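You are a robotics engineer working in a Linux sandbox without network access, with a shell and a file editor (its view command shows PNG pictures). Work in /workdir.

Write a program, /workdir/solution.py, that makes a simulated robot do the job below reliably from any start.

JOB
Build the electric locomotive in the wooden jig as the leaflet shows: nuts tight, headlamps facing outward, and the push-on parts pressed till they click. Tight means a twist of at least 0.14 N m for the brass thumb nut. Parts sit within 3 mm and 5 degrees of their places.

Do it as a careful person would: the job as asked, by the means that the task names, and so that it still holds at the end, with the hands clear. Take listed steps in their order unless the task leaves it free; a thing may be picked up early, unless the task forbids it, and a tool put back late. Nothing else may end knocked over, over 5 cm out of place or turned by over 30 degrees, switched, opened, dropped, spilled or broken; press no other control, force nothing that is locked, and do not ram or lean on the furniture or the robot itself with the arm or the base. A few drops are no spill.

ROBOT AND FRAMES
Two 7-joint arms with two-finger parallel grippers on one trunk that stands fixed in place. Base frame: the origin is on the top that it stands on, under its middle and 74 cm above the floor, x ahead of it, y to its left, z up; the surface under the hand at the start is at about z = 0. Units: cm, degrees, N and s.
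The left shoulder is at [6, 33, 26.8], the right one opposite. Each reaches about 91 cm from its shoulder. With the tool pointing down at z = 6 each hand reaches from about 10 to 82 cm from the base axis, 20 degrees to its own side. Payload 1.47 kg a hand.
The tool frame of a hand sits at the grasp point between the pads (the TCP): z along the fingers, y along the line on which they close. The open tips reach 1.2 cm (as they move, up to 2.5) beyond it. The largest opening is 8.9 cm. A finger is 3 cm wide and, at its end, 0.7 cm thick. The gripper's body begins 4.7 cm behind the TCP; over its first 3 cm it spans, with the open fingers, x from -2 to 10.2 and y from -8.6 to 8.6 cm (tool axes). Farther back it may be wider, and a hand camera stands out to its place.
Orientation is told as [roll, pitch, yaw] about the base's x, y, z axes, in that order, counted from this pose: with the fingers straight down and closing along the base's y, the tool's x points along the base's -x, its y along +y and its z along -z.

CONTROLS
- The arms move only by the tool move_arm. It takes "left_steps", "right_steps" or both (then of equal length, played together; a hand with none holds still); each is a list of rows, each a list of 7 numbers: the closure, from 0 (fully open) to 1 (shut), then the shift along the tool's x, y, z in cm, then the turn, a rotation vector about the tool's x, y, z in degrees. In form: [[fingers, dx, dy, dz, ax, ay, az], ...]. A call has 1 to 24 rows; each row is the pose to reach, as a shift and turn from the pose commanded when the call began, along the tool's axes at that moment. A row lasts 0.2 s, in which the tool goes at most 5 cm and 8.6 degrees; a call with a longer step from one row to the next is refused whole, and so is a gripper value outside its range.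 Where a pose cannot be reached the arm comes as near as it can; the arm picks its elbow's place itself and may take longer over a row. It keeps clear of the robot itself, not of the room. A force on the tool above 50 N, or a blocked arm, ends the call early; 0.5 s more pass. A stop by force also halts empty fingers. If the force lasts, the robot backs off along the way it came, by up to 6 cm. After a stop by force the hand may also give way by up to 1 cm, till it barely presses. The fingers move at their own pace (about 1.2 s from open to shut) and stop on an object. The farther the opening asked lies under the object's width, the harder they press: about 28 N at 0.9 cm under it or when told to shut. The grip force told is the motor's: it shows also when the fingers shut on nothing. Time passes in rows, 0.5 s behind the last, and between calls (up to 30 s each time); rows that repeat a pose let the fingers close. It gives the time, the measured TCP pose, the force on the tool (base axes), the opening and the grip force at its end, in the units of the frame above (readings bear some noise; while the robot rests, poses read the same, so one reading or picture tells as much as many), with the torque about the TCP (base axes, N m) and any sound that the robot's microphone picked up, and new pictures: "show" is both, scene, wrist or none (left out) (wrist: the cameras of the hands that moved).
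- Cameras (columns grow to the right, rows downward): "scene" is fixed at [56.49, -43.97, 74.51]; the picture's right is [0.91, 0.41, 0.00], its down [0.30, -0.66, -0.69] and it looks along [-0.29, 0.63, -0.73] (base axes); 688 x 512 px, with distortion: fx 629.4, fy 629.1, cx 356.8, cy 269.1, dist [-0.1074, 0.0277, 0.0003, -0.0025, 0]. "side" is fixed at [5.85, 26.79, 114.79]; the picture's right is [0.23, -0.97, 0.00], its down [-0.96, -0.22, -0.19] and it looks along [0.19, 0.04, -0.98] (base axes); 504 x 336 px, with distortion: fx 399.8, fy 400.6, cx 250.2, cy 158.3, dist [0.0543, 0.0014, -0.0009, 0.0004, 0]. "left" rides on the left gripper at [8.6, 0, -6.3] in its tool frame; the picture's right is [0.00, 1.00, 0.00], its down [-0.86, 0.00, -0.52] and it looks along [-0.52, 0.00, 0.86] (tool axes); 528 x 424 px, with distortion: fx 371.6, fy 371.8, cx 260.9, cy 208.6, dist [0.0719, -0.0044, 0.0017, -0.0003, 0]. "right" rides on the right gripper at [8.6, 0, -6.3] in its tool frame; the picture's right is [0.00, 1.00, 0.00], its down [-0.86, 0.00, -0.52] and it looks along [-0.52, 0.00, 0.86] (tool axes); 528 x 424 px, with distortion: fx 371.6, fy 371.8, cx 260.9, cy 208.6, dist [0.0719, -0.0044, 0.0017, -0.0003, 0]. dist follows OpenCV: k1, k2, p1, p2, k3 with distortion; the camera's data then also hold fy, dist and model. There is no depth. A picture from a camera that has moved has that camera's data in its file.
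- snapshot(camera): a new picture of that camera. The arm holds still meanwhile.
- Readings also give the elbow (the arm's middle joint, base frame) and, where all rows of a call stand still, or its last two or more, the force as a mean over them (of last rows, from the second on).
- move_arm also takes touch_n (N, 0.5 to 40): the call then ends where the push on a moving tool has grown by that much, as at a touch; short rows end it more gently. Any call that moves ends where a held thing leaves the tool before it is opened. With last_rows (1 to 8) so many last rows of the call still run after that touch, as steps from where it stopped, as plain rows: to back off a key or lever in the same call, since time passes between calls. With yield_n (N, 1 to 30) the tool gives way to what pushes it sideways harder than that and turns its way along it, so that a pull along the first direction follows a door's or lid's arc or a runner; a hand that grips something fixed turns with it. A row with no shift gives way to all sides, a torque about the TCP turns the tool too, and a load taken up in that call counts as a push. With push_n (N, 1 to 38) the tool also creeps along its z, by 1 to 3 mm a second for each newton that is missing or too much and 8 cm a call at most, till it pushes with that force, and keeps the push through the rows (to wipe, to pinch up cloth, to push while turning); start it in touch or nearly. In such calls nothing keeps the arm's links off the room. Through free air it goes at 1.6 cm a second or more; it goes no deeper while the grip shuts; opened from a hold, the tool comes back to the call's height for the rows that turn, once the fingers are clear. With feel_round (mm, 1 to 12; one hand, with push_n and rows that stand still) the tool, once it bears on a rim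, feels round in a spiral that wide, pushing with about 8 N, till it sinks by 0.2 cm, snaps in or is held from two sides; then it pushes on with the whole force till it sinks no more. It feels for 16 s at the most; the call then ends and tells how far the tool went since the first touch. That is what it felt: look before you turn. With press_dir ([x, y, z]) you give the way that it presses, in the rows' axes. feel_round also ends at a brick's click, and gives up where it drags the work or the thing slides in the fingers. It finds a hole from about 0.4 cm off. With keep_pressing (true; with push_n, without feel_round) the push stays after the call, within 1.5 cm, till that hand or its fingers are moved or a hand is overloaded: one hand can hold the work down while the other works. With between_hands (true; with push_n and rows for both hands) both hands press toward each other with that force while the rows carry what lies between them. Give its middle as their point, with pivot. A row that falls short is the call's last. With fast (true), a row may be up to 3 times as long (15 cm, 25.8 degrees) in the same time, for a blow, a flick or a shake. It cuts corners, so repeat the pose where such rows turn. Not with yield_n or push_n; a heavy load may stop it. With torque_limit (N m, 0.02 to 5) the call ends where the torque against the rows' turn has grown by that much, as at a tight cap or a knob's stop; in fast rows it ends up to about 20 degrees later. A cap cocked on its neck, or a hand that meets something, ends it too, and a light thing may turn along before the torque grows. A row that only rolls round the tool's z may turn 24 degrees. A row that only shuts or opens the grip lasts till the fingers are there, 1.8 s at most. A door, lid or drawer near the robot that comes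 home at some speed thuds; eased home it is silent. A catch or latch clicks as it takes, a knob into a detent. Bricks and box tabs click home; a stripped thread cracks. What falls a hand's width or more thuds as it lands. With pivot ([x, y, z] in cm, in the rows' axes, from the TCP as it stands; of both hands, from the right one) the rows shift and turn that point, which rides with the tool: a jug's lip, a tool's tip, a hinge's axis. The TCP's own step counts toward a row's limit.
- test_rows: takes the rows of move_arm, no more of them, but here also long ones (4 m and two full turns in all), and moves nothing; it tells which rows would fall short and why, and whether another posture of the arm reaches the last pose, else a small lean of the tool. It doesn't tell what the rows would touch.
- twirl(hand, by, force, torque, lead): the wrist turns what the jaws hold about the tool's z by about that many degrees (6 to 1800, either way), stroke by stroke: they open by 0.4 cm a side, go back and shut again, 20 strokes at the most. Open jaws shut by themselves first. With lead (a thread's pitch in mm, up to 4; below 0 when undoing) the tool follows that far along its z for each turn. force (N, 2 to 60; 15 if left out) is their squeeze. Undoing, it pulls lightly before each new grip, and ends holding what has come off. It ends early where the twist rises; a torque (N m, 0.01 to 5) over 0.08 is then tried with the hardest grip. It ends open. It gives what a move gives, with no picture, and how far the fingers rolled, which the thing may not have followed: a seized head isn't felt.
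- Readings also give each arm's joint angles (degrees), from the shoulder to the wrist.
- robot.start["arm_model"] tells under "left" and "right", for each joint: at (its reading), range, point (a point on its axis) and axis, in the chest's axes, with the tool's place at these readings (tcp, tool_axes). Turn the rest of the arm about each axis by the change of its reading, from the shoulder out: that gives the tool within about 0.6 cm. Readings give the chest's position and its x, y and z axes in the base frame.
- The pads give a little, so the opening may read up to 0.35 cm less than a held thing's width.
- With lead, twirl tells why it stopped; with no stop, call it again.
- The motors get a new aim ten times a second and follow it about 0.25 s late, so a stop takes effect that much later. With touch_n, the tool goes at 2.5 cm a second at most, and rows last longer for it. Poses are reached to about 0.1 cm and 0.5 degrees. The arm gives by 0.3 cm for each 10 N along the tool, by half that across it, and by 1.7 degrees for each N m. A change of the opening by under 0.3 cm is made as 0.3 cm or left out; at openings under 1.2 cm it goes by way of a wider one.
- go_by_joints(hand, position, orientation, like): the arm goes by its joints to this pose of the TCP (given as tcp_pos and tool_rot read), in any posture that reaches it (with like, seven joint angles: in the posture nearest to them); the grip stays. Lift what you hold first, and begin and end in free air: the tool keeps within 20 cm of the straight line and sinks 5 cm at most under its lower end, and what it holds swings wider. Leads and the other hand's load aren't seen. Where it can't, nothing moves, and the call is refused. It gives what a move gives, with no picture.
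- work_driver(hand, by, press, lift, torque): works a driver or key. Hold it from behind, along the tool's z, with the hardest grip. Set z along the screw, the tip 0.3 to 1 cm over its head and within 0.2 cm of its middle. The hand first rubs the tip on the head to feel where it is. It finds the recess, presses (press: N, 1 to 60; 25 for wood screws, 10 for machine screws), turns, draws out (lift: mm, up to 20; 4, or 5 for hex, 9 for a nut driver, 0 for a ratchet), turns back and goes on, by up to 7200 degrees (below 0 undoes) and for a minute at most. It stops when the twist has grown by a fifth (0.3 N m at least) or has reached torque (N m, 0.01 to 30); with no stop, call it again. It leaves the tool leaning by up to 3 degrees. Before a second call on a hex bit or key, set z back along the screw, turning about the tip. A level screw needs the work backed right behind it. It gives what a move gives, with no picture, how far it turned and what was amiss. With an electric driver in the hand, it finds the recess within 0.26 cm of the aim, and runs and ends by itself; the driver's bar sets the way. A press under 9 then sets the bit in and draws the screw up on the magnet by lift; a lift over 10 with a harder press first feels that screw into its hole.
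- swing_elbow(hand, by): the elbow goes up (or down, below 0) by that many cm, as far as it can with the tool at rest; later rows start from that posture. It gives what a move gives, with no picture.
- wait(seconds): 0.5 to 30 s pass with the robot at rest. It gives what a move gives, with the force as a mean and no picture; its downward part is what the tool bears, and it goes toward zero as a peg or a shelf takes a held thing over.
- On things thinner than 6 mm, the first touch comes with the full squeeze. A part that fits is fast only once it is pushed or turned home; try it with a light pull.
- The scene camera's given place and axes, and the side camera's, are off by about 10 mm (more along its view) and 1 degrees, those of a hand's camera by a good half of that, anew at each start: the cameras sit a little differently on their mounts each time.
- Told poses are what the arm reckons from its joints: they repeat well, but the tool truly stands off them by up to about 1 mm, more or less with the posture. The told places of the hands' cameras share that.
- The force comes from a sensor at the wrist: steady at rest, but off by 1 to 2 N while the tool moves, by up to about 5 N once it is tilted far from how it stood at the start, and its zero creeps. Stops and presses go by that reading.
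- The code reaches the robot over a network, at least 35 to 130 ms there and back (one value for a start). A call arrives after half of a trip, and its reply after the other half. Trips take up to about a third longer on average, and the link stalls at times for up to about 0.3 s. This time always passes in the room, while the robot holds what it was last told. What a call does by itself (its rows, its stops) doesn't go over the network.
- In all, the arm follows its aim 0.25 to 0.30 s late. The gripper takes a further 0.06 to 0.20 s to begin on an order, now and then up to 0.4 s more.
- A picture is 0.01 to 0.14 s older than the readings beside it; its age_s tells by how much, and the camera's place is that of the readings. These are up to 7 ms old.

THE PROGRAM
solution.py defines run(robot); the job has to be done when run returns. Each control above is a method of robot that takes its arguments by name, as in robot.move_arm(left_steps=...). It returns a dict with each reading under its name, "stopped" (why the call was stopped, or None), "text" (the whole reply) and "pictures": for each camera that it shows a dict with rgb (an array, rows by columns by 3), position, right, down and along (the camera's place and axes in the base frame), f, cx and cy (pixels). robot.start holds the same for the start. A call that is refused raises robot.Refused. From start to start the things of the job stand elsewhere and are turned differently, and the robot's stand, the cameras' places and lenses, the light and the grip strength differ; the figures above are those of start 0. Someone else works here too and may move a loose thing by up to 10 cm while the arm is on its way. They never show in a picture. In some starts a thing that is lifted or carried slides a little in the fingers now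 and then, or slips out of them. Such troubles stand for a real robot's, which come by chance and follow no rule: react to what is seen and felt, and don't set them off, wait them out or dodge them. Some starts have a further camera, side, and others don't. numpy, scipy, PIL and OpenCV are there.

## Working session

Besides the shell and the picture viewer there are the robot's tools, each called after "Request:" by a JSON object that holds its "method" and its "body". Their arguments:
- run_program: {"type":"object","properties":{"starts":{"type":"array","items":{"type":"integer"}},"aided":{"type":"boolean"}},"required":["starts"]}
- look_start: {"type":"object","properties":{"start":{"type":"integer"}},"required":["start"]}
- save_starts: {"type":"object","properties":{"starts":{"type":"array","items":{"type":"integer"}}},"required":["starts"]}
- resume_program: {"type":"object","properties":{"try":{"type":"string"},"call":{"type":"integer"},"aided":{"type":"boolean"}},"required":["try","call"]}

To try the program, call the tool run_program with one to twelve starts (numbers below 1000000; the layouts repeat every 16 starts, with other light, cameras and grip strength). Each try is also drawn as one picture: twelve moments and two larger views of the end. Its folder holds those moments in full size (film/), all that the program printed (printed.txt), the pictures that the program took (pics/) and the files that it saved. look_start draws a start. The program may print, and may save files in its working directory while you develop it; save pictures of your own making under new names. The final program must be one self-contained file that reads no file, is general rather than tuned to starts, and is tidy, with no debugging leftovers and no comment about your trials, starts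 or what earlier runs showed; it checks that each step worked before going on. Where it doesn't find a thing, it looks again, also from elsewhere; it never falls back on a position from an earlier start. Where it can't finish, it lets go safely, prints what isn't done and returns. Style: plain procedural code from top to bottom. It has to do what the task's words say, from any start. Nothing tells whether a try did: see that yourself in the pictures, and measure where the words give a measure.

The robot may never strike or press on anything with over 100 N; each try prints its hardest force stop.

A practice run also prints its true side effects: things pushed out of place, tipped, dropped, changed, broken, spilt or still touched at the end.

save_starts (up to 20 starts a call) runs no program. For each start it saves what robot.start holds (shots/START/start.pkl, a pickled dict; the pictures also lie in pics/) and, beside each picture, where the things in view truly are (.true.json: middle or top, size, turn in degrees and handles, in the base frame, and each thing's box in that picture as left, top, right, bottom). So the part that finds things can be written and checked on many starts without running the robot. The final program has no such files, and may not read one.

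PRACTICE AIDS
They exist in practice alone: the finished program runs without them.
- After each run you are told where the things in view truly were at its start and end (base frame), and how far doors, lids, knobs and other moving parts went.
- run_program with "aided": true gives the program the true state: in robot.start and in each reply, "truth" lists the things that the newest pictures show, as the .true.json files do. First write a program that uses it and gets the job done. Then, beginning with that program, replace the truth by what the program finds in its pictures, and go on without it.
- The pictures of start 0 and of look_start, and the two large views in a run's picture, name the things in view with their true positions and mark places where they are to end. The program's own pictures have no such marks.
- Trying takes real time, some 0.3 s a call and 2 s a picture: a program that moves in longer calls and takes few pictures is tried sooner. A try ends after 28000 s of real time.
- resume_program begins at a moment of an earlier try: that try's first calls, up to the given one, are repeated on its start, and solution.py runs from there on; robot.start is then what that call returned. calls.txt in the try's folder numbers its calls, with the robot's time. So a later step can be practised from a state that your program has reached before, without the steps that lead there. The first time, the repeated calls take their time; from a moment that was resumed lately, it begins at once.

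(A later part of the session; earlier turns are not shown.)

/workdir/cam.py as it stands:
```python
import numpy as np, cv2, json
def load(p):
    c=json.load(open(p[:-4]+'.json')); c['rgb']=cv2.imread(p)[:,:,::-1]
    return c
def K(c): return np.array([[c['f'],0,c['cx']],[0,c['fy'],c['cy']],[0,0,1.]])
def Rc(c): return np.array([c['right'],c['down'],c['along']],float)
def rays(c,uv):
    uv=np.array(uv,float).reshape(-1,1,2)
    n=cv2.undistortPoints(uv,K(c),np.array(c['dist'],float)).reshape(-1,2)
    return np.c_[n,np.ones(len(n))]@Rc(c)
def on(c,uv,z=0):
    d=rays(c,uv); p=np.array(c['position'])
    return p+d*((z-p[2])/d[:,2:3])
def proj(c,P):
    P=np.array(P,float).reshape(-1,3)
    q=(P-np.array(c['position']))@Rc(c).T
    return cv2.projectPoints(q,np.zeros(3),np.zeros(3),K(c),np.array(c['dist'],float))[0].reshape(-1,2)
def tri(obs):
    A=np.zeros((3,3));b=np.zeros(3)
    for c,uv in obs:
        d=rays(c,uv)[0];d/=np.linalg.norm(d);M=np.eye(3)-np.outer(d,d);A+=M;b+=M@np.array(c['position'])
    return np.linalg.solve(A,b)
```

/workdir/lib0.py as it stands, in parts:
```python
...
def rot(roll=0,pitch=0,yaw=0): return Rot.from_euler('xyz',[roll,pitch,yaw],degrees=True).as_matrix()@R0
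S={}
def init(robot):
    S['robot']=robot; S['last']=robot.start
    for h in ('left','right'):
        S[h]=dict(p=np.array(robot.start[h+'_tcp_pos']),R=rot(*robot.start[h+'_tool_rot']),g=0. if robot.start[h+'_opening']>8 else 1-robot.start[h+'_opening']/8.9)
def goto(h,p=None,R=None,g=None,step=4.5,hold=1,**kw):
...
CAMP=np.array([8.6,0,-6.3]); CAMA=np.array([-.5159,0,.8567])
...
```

View /workdir/v/leaf0.png

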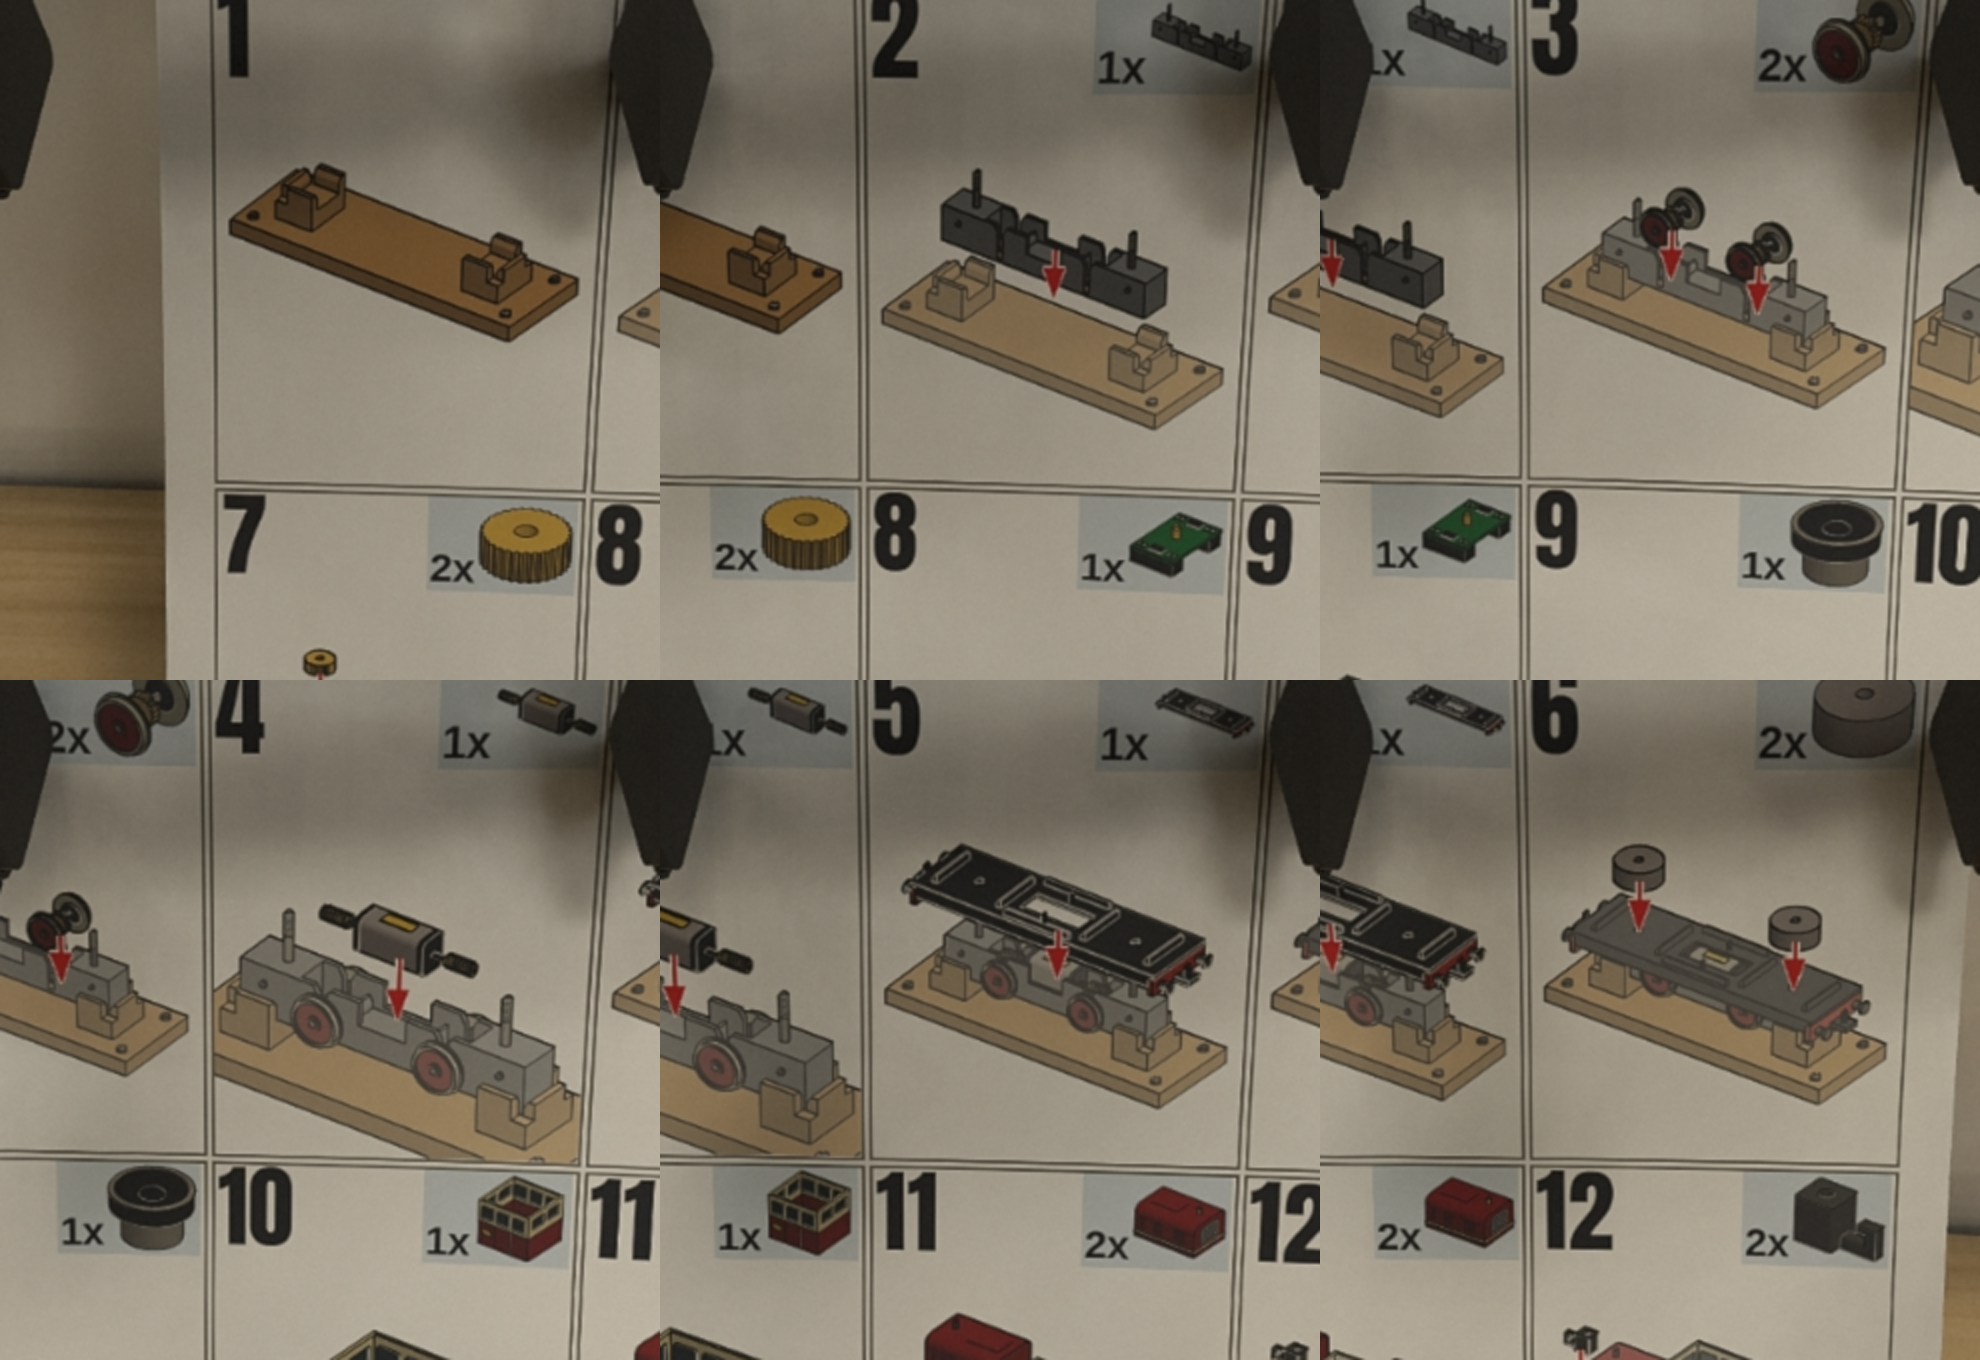

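View /workdir/v/leaf1.png

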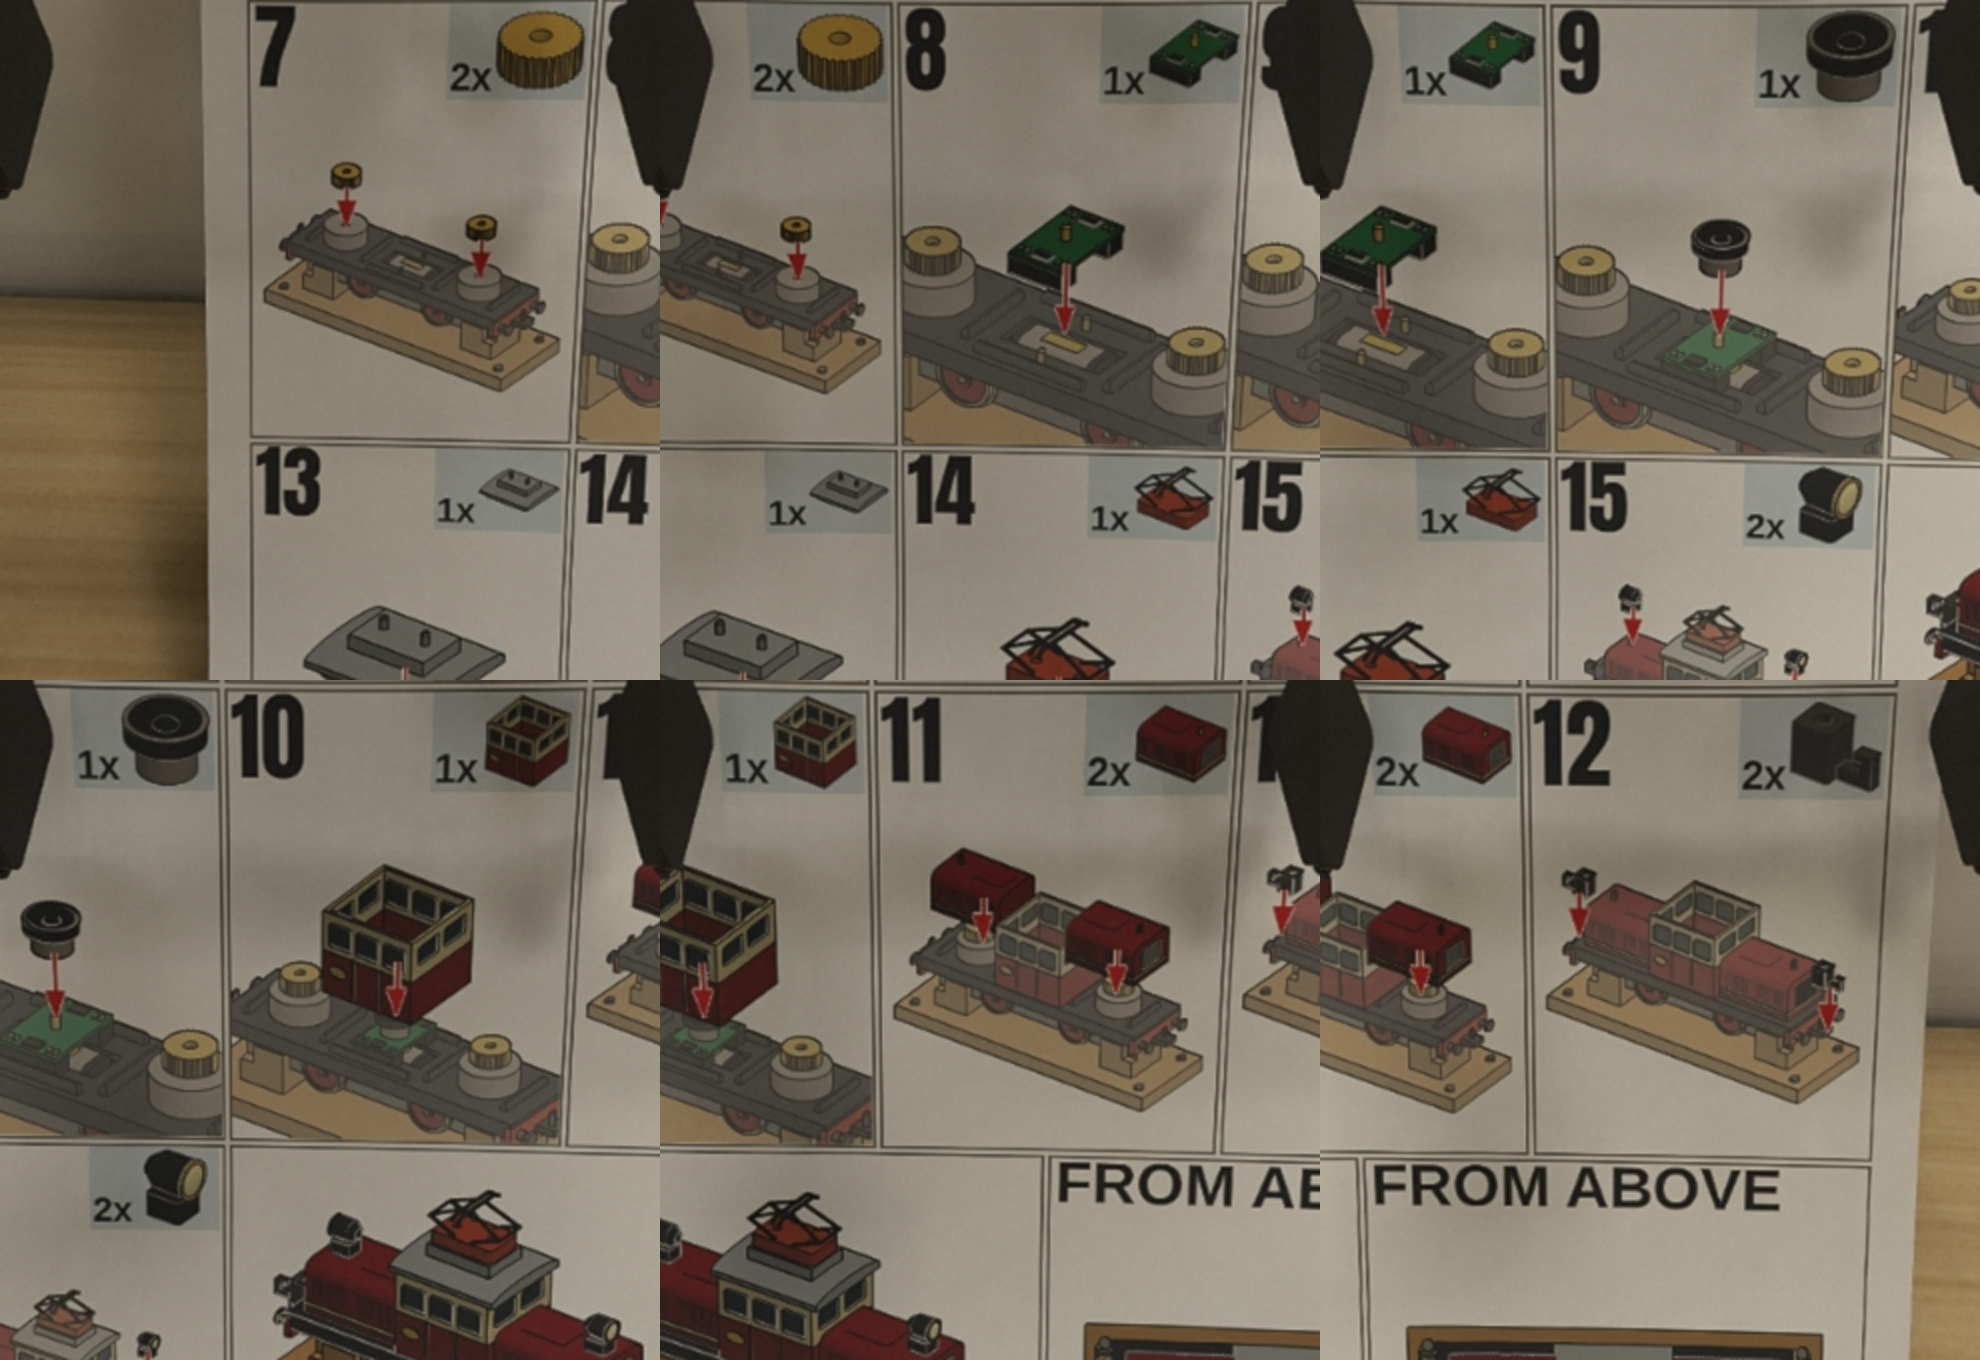

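View /workdir/v/leaf2.png

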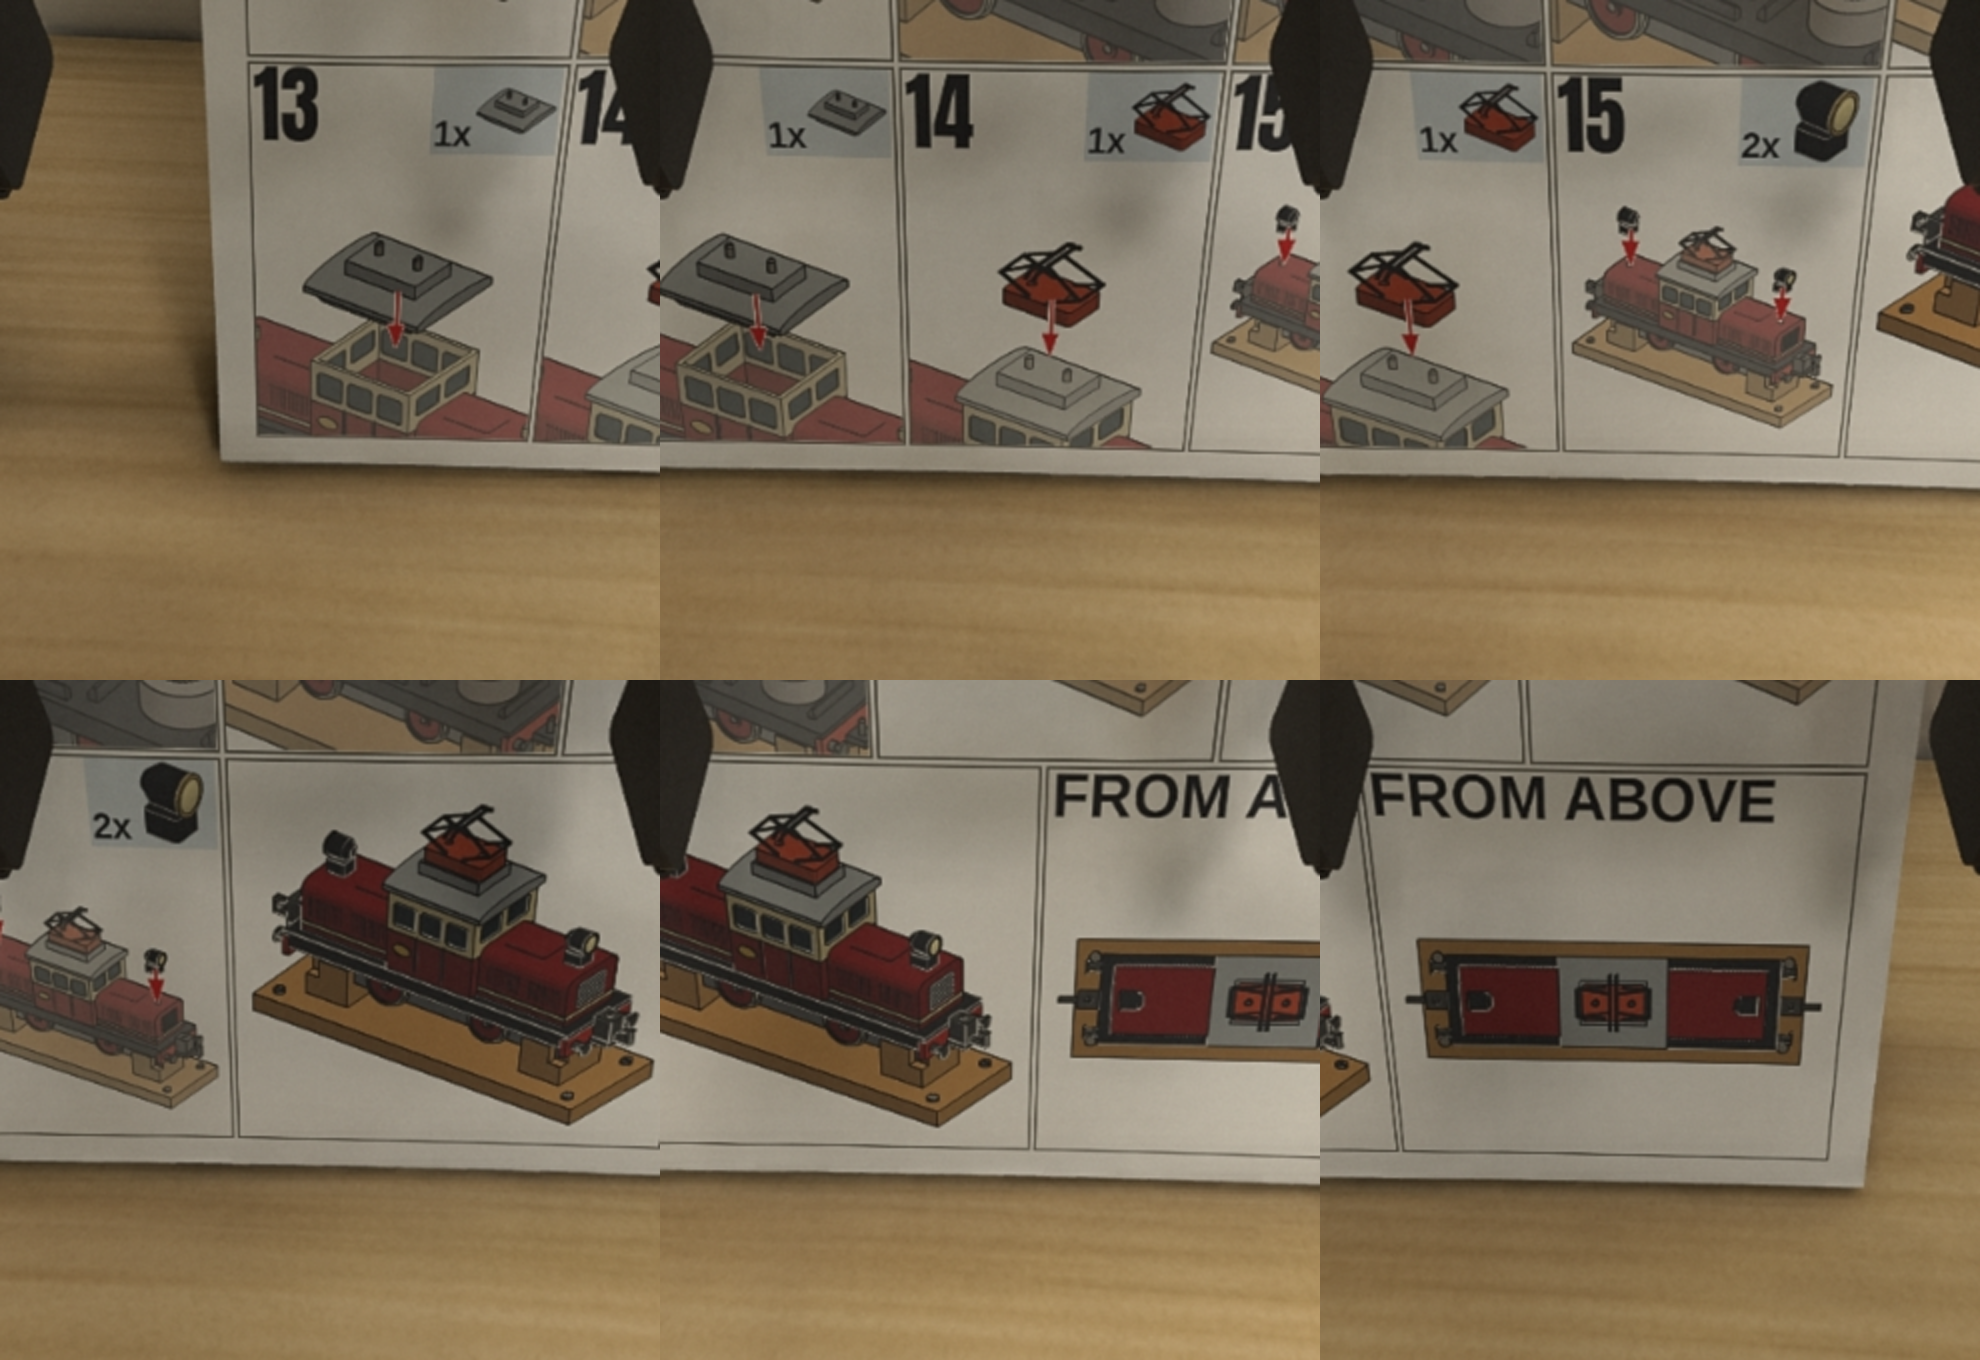

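```bash
cd /workdir
python3 -c "
from cam import *
s=load('shots/5/pics/000_scene.png')
print(on(s,[[318,237],[435,136],[498,211],[450,231],[520,131],[278,232],[357,237]],1.2).round(1))
"
cat lib0.py > solution.py; cat >> solution.py <<'E'
def run(robot):
    init(robot)
    log=[]
    def shot(h,name,t,d,yaw,pitch=0):
        R=rot(0,pitch,yaw); p=np.array(t)-R@(CAMP+CAMA*d)
        s=S[h]
        if np.linalg.norm(p[:2]-s['p'][:2])>10:
            goto(h,[*s['p'][:2],max(11,s['p'][2])],hold=0); goto(h,[*p[:2],max(11,p[2])],R,hold=0)
        r=goto(h,p,R,hold=3,show='wrist')
        log.append((h,name,{k:v for k,v in r.items() if k!='truth'}))
        e=np.linalg.norm(np.array(r[h+'_tcp_pos'])-p)
        if e>.2: print(name,yaw,pitch,'err',e)
    L=[('chassis',[40.4,29.5,2],19),('wheel',[36.8,16,1.4],14),('jig',JIG,24),('motor',[19.1,-.5,1],14),('speaker',[17.9,9.9,.7],13),('coupling',[29.6,28.7,.8],13),('nut',[26.7,34,.6],13),('board',[20,41.9,.8],13),('disc',[51.4,45,.7],14)]
    goto('right',[30,-45,25])
    for name,t,d in L:
        for yaw,pitch in ((0,31),(-70,0),(0,0),(70,0)) if name!='disc' else ((0,0),):
            shot('left',name,t,d+(1 if pitch else 0),yaw,pitch)
    goto('left',[*S['left']['p'][:2],25]); goto('left',[30,45,25],rot())
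    L=[('foot',[40.4,-5.3,1.5],23),('bonnet',[31.2,-9.5,2],16),('panto',PANTO,14),('lamp',LAMP,13.5),('cab',[38,-37.3,3],17),('roof',ROOF,15)]
    for name,t,d in L:
        for yaw,pitch in ((0,31),(-70,0),(0,0),(70,0)):
            shot('right',name,t,d+(1 if pitch else 0),yaw,pitch)
    pickle.dump(log,open('log.pkl','wb'))
E
```

```text
[[ 26.    8.1   1.2]
 [ 49.6 -12.5   1.2]
 [ 35.2 -26.1   1.2]
 [ 30.1 -17.    1.2]
 [ 52.9 -29.7   1.2]
 [ 26.1  15.8   1.2]
 [ 26.8   0.6   1.2]]
```

```bash
cd /workdir; cat >> solution.py <<'E'
JIG=[26.2,8.3,1.5]; PANTO=[30.1,-17,1.2]; LAMP=[35.2,-26.1,1]; ROOF=[53.2,-30,1]
E
```

```text
(no output)
```

Request:
{"method": "run_program", "body": {"starts": [5]}}

```text
start 5: the program ran to its end; ended at 194 s after 76 calls; force stops 1, the hardest at 50 N; side effects: none; picture: runs/004_start5/film.png
truly, at the start (base frame, cm): cast chassis block middle [40.4, 29.5, 2.8], turned -83.0 degrees; red driving wheelset middle [36.8, 16.0, 1.4], turned -66.0 degrees; red driving wheelset middle [17.3, 35.4, 1.4], turned -125.0 degrees; twin-worm motor middle [19.1, -0.5, 1.0], turned 112.0 degrees; black footplate middle [40.4, -5.3, 1.1], turned -85.0 degrees; round ballast disc middle [51.4, 45.0, 0.7], turned 52.0 degrees; round ballast disc middle [5.6, 43.8, 0.7], turned 169.0 degrees; locomotive cab middle [38.0, -37.3, 2.6], turned 159.0 degrees; red bonnet middle [15.8, -23.9, 2.0], turned 21.0 degrees; red bonnet middle [31.2, -9.5, 2.0], turned -39.0 degrees; hook coupling middle [29.6, 28.7, 0.8], turned -61.0 degrees; hook coupling middle [25.4, 39.2, 0.8], turned -132.0 degrees; brass thumb nut middle [26.7, 34.0, 0.6], turned -10.0 degrees; brass thumb nut middle [32.3, 49.1, 0.6], turned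 -79.0 degrees; green decoder board middle [20.0, 41.9, 0.9], turned -9.0 degrees; small loudspeaker middle [17.9, 9.9, 0.7], turned -154.0 degrees
truly, at the end (base frame, cm): cast chassis block middle [40.4, 29.5, 2.8], turned -83.0 degrees; red driving wheelset middle [36.8, 16.0, 1.4], turned -66.0 degrees; red driving wheelset middle [17.3, 35.4, 1.4], turned -125.0 degrees; twin-worm motor middle [12.9, 4.1, 1.0], turned 112.0 degrees; black footplate middle [40.4, -5.3, 1.1], turned -85.0 degrees; round ballast disc middle [51.4, 45.0, 0.7], turned 52.0 degrees; round ballast disc middle [5.6, 43.8, 0.7], turned 169.0 degrees; locomotive cab middle [38.0, -37.3, 2.6], turned 159.0 degrees; red bonnet middle [15.8, -23.9, 2.0], turned 21.0 degrees; red bonnet middle [31.2, -9.5, 2.0], turned -39.0 degrees; hook coupling middle [29.6, 28.7, 0.8], turned -61.0 degrees; hook coupling middle [25.4, 39.2, 0.8], turned -132.0 degrees; brass thumb nut middle [26.7, 34.0, 0.6], turned -10.0 degrees; brass thumb nut middle [32.3, 49.1, 0.6], turned -79.0 degrees; green decoder board middle [20.0, 41.9, 0.9], turned -9.0 degrees; small loudspeaker middle [17.9, 9.9, 0.7], turned -154.0 degrees
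chassis -70 0 err 0.6459273929080961
chassis 0 0 err 0.8238044063975394
chassis 70 0 err 0.8867375529722028
wheel 0 31 err 2.4700403962209427
wheel -70 0 err 2.6928849259492367
wheel 0 0 err 2.478316606085676
wheel 70 0 err 2.3203657161497775
jig 0 31 err 4.739707278505035
jig -70 0 err 4.58955381005973
jig 0 0 err 5.3129388477564845
jig 70 0 err 5.517121709464788
motor 0 31 err 5.710057882506261
motor -70 0 err 6.178502011108395
motor 0 0 err 5.909377056847868
motor 70 0 err 5.811940424596732
speaker 0 31 err 4.35398654510933
speaker -70 0 err 4.918271487491546
speaker 0 0 err 4.6474953792338525
speaker 70 0 err 4.603011281208717
coupling 0 31 err 1.194762353300356
coupling -70 0 err 1.830298711407878
coupling 0 0 err 1.51421441678515
coupling 70 0 err 1.744063558970021
nut 0 31 err 1.763405561329761
nut -70 0 err 2.318208957733872
nut 0 0 err 2.129003358381566
nut 70 0 err 2.8310052308117335
board 0 31 err 2.8596678428572666
board -70 0 err 3.23784297520095
board 0 0 err 2.8623384321215406
board 70 0 err 3.197752368422767
disc 0 0 err 8.629294826345895
cab 0 31 err 0.7525972864920193
cab -70 0 err 0.6611225086836348
cab 0 0 err 0.6543021473295065
cab 70 0 err 0.7132453463632117
stopped stopped in row 10 (right hand): the arm was blocked (hand on something outside); the commanded pose is now the measured one
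stopped stopped in row 3 (right hand): the force on the tool passed its limit at 50 N (the readings are from after the stop); the commanded pose is now the measured one
roof 0 31 err 7.571615238913552
roof 70 0 err 0.29842863122259516
```

```bash
ls /workdir/runs
```

```text
002_start5
003_start5
004_start5
```

```bash
cd /workdir; ls runs/004_start5; cat > /tmp/a.py <<'E'
import pickle, numpy as np
L=pickle.load(open('runs/004_start5/log.pkl','rb'))
for i,(h,n,r) in enumerate(L):
    extra=[l for l in r['text'].split('\n') if not l.startswith(('left_','right_','chest','time'))]
    print(i,n,r['time_s'],r[h+'_tcp_pos'],r[h+'_tool_rot'],r[h+'_joint angles'],[e for e in extra if 'allow' not in e])
print(list(L[0][2]))
E
python3 /tmp/a.py | cut -c1-420 | sed -n '1,16p;32,34p;48,70p'
```

```text
calls.txt
film
film.png
log.pkl
pics
printed.txt
solution.py
0 chassis 4.7 [44.48, 29.48, 12.16] [0.0, 30.9, 0.1] [-3.6, 17.0, 8.1, 113.1, 0.2, 80.8, -175.1] []
1 chassis 7.6 [40.54, 30.32, 12.11] [-2.0, 3.6, -61.1] [-68.5, 117.6, 118.8, 138.9, -85.7, 132.5, -175.5] ['left hand out of reach, approached as far as the arm can: row 10 (row 10: joint 2, 7 at its end (1 is at the shoulder); short by 0.6 cm and 10.0 degrees)']
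2 chassis 10.6 [39.9, 29.09, 12.11] [2.8, 3.2, 9.1] [-78.0, 94.6, 109.6, 140.6, -75.2, 109.5, -106.7] []
3 chassis 13.6 [40.83, 28.09, 11.99] [4.1, -1.4, 79.0] [-77.9, 86.3, 106.9, 139.1, -72.3, 101.8, -37.7] []
4 wheel 18.5 [43.29, 16.19, 5.93] [3.4, 34.3, 10.9] [-44.2, 98.4, 97.1, 103.9, -63.3, 112.0, -102.3] ['the left forearm leant on something, up to 9 N']
5 wheel 21.7 [39.91, 14.39, 6.66] [-2.1, 3.8, -61.1] [-52.1, 97.3, 100.2, 134.2, -84.7, 105.2, -158.6] []
6 wheel 24.7 [40.59, 15.74, 6.59] [2.9, 3.1, 9.2] [-54.7, 94.9, 99.4, 134.4, -83.8, 103.1, -90.7] []
7 wheel 27.7 [39.52, 16.89, 6.69] [4.1, -1.6, 78.8] [-58.1, 92.4, 98.9, 137.2, -81.8, 100.8, -21.4] []
8 jig 32.6 [34.68, 6.54, 16.22] [3.3, 34.1, 10.8] [-32.2, 99.7, 110.0, 110.5, -55.2, 113.0, -79.4] []
9 jig 35.9 [28.72, 9.3, 15.8] [-2.1, 3.7, -61.0] [-37.4, 98.3, 116.9, 139.5, -69.8, 114.9, -135.6] []
10 jig 38.9 [26.83, 5.34, 15.82] [2.9, 3.2, 8.9] [-34.0, 86.0, 112.6, 137.3, -66.1, 103.3, -64.0] []
11 jig 41.9 [29.81, 2.23, 15.51] [4.1, -1.5, 78.9] [-32.3, 74.1, 106.5, 130.4, -63.3, 93.3, -0.1] []
12 motor 45.1 [28.4, -2.85, 5.76] [3.3, 34.3, 10.7] [-24.0, 99.0, 93.3, 114.4, -62.6, 92.9, -77.6] []
13 motor 48.3 [25.02, -4.69, 6.38] [-2.0, 3.7, -60.9] [-15.0, 92.0, 97.5, 127.9, -82.8, 97.9, -127.3] []
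14 motor 51.3 [25.68, -3.29, 6.43] [2.6, 3.0, 9.1] [-18.6, 89.1, 96.5, 130.0, -81.2, 95.1, -58.9] []
15 motor 54.5 [24.59, -2.13, 6.5] [4.1, -1.5, 78.9] [-20.9, 84.9, 95.5, 133.1, -78.2, 91.1, 11.5] []
31 board 104.8 [22.66, 42.51, 7.83] [16.2, -8.7, 84.0] [-125.4, 88.1, 108.8, 165.4, -69.0, 111.0, -53.5] []
32 disc 110.1 [52.72, 52.67, 2.44] [13.5, 11.5, 16.9] [-75.6, 88.1, 90.7, 102.1, -90.2, 107.8, -138.3] []
33 foot 118.9 [44.52, -5.34, 15.65] [-0.1, 31.2, -0.3] [162.8, -43.5, -118.7, 92.6, -15.9, 88.9, -131.8] []
47 lamp 164.3 [36.81, -26.11, 6.25] [0.2, 0.0, -0.3] [80.0, -28.5, -74.0, 156.9, -44.4, 40.7, -135.1] []
48 lamp 166.8 [35.82, -24.57, 6.21] [0.3, -0.3, 67.1] [98.7, -101.7, -80.4, 153.1, -86.5, 104.4, -175.7] ['right hand out of reach, approached as far as the arm can: row 9 (row 9: joint 7 at its end (1 is at the shoulder); short by 0.1 cm and 3.0 degrees)']
49 cab 171.8 [41.46, -37.68, 11.15] [-0.1, 31.1, -3.0] [104.7, -80.8, -83.3, 114.1, -56.4, 114.6, -132.2] []
50 cab 175.1 [37.29, -37.25, 11.25] [-0.1, -0.1, -73.1] [72.6, -77.4, -72.6, 150.4, -68.8, 87.5, -62.4] []
51 cab 178.1 [37.21, -37.5, 11.2] [0.1, 0.0, -3.0] [74.9, -86.3, -72.2, 150.0, -72.6, 95.5, -130.7] []
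52 cab 180.3 [37.23, -37.46, 11.31] [0.0, 0.1, 47.3] [87.0, -115.7, -65.8, 148.6, -83.8, 124.3, -175.4] ['right hand out of reach, approached as far as the arm can: row 7 (row 7: joint 2, 7 at its end (1 is at the shoulder); short by 0.1 cm and 4.0 degrees)']
53 roof 185.5 [54.4, -36.23, 10.34] [1.8, 28.0, -9.2] [125.1, -87.0, -81.8, 84.7, -66.3, 118.0, -133.3] ['the right wrist leant on something, up to 35 N', 'hardest press of base, trunk or arm so far: 82 N', 'stops so far: 2, the hardest at 50 N', 'stopped in row 3 (right hand): the force on the tool passed its limit at 50 N (the readings are from after the stop); the commanded pose is now the measured one']
54 roof 188.5 [53.43, -30.87, 7.56] [0.1, 0.1, -69.9] [110.5, -85.3, -84.2, 120.0, -83.0, 92.6, -59.2] ['hardest press of base, trunk or arm so far: 82 N', 'stops so far: 2, the hardest at 50 N']
55 roof 191.6 [54.02, -30.11, 7.52] [0.1, 0.2, -0.2] [112.7, -87.1, -83.5, 118.4, -84.1, 94.3, -128.4] ['hardest press of base, trunk or arm so far: 82 N', 'stops so far: 2, the hardest at 50 N']
56 roof 193.6 [53.67, -29.43, 7.52] [0.1, 0.0, 48.0] [113.6, -91.3, -81.4, 119.1, -86.8, 98.2, -175.3] ['right hand out of reach, approached as far as the arm can: row 7 (row 7: joint 7 at its end (1 is at the shoulder); short by 0.1 cm and 6.0 degrees)', 'hardest press of base, trunk or arm so far: 82 N', 'stops so far: 2, the hardest at 50 N']
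['stopped', 'text', 'time_s', 'left_tcp_pos', 'left_tool_rot', 'left_ft_force', 'left_mean force', 'left_ft_torque', 'left_opening', 'left_gripper_force', 'left_joint angles', 'left_elbow', 'right_tcp_pos', 'right_tool_rot', 'right_ft_force', 'right_mean force', 'right_ft_torque', 'right_opening', 'right_gripper_force', 'right_joint angles', 'right_elbow', "left joints allow a turn about the tool's z of", 'chest posi
```

View /workdir/runs/004_start5/film.png

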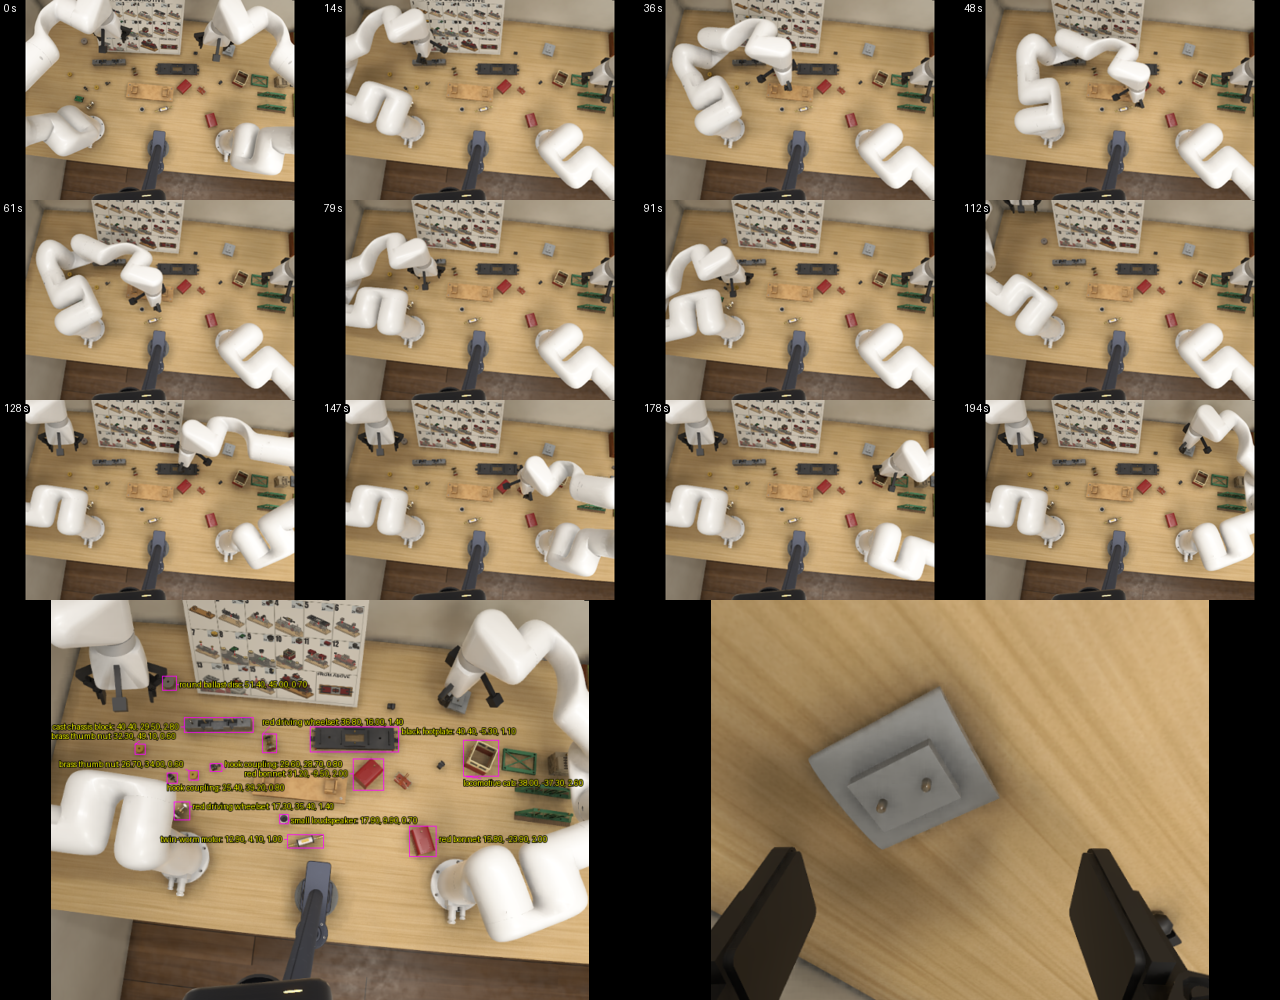

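```bash
cd /workdir; cat > /tmp/a.py <<'E'
import pickle, numpy as np, cv2
from cam import *
L=pickle.load(open('runs/004_start5/log.pkl','rb'))
T=dict(chassis=([40.4,29.5,2.5],10),wheel=([36.8,16,1.4],3),jig=([26.2,8.3,1.5],13),motor=([12.9,4.1,1],5),speaker=([17.9,9.9,.7],2),coupling=([29.6,28.7,.8],2),nut=([26.7,34,.6],2),board=([20,41.9,.8],3),foot=([40.4,-5.3,1.5],13),bonnet=([31.2,-9.5,2],4.5),panto=([30.1,-17,1.2],3.2),lamp=([35.2,-26.1,1],2),cab=([38,-37.3,3],5),roof=([53.2,-30,1],4.5))
out={}
for h,n,r in L:
    if n not in T: continue
    c=r['pictures'][h]; t,s=T[n]; u=proj(c,t)[0]; d=(np.array(t)-c['position'])@c['along']; w=s*372/d*1.15
    N=480; k=N/2/w
    M=np.array([[k,0,N/2-k*u[0]],[0,k,N/2-k*u[1]]])
    im=cv2.warpAffine(c['rgb'][:,:,::-1],M,(N,N),flags=cv2.INTER_CUBIC)
    im=(255*(im/255.)**.7).astype(np.uint8)
    out.setdefault(n,[]).append(im)
for nm,g in (('a',['chassis','jig','foot','wheel']),('b',['speaker','coupling','board','lamp']),('c',['bonnet','panto','cab','roof'])):
    cv2.imwrite(f'v/p_{nm}.png',np.vstack([np.hstack(out[n]) for n in g]))
E
PYTHONPATH=. python3 /tmp/a.py
```

```text
Traceback (most recent call last):
  File "/tmp/a.py", line 1, in <module>
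    import pickle, numpy as np, cv2
ModuleNotFoundError: No module named 'cv2'
```

View /workdir/v/p_a.png

```text
The path /workdir/v/p_a.png does not exist. Please provide a valid path.
```

View /workdir/v/p_b.png

```text
The path /workdir/v/p_b.png does not exist. Please provide a valid path.
```

View /workdir/v/p_c.png

```text
The path /workdir/v/p_c.png does not exist. Please provide a valid path.
```

```bash
cd /workdir; echo $PYTHONPATH; cp /tmp/a.py t.py; python3 t.py; python3 -V; which gcc cc g++; python3 -c "import matplotlib" ; python3 -c "import numba"
```

```text
Python 3.13.15which: no gcc in (/usr/local/sbin:/usr/local/bin:/usr/sbin:/usr/bin:/sbin:/bin)
which: no cc in (/usr/local/sbin:/usr/local/bin:/usr/sbin:/usr/bin:/sbin:/bin)
which: no g++ in (/usr/local/sbin:/usr/local/bin:/usr/sbin:/usr/bin:/sbin:/bin)
Traceback (most recent call last):
  File "<string>", line 1, in <module>
    import matplotlib
ModuleNotFoundError: No module named 'matplotlib'
Traceback (most recent call last):
  File "<string>", line 1, in <module>
    import numba
ModuleNotFoundError: No module named 'numba'
```

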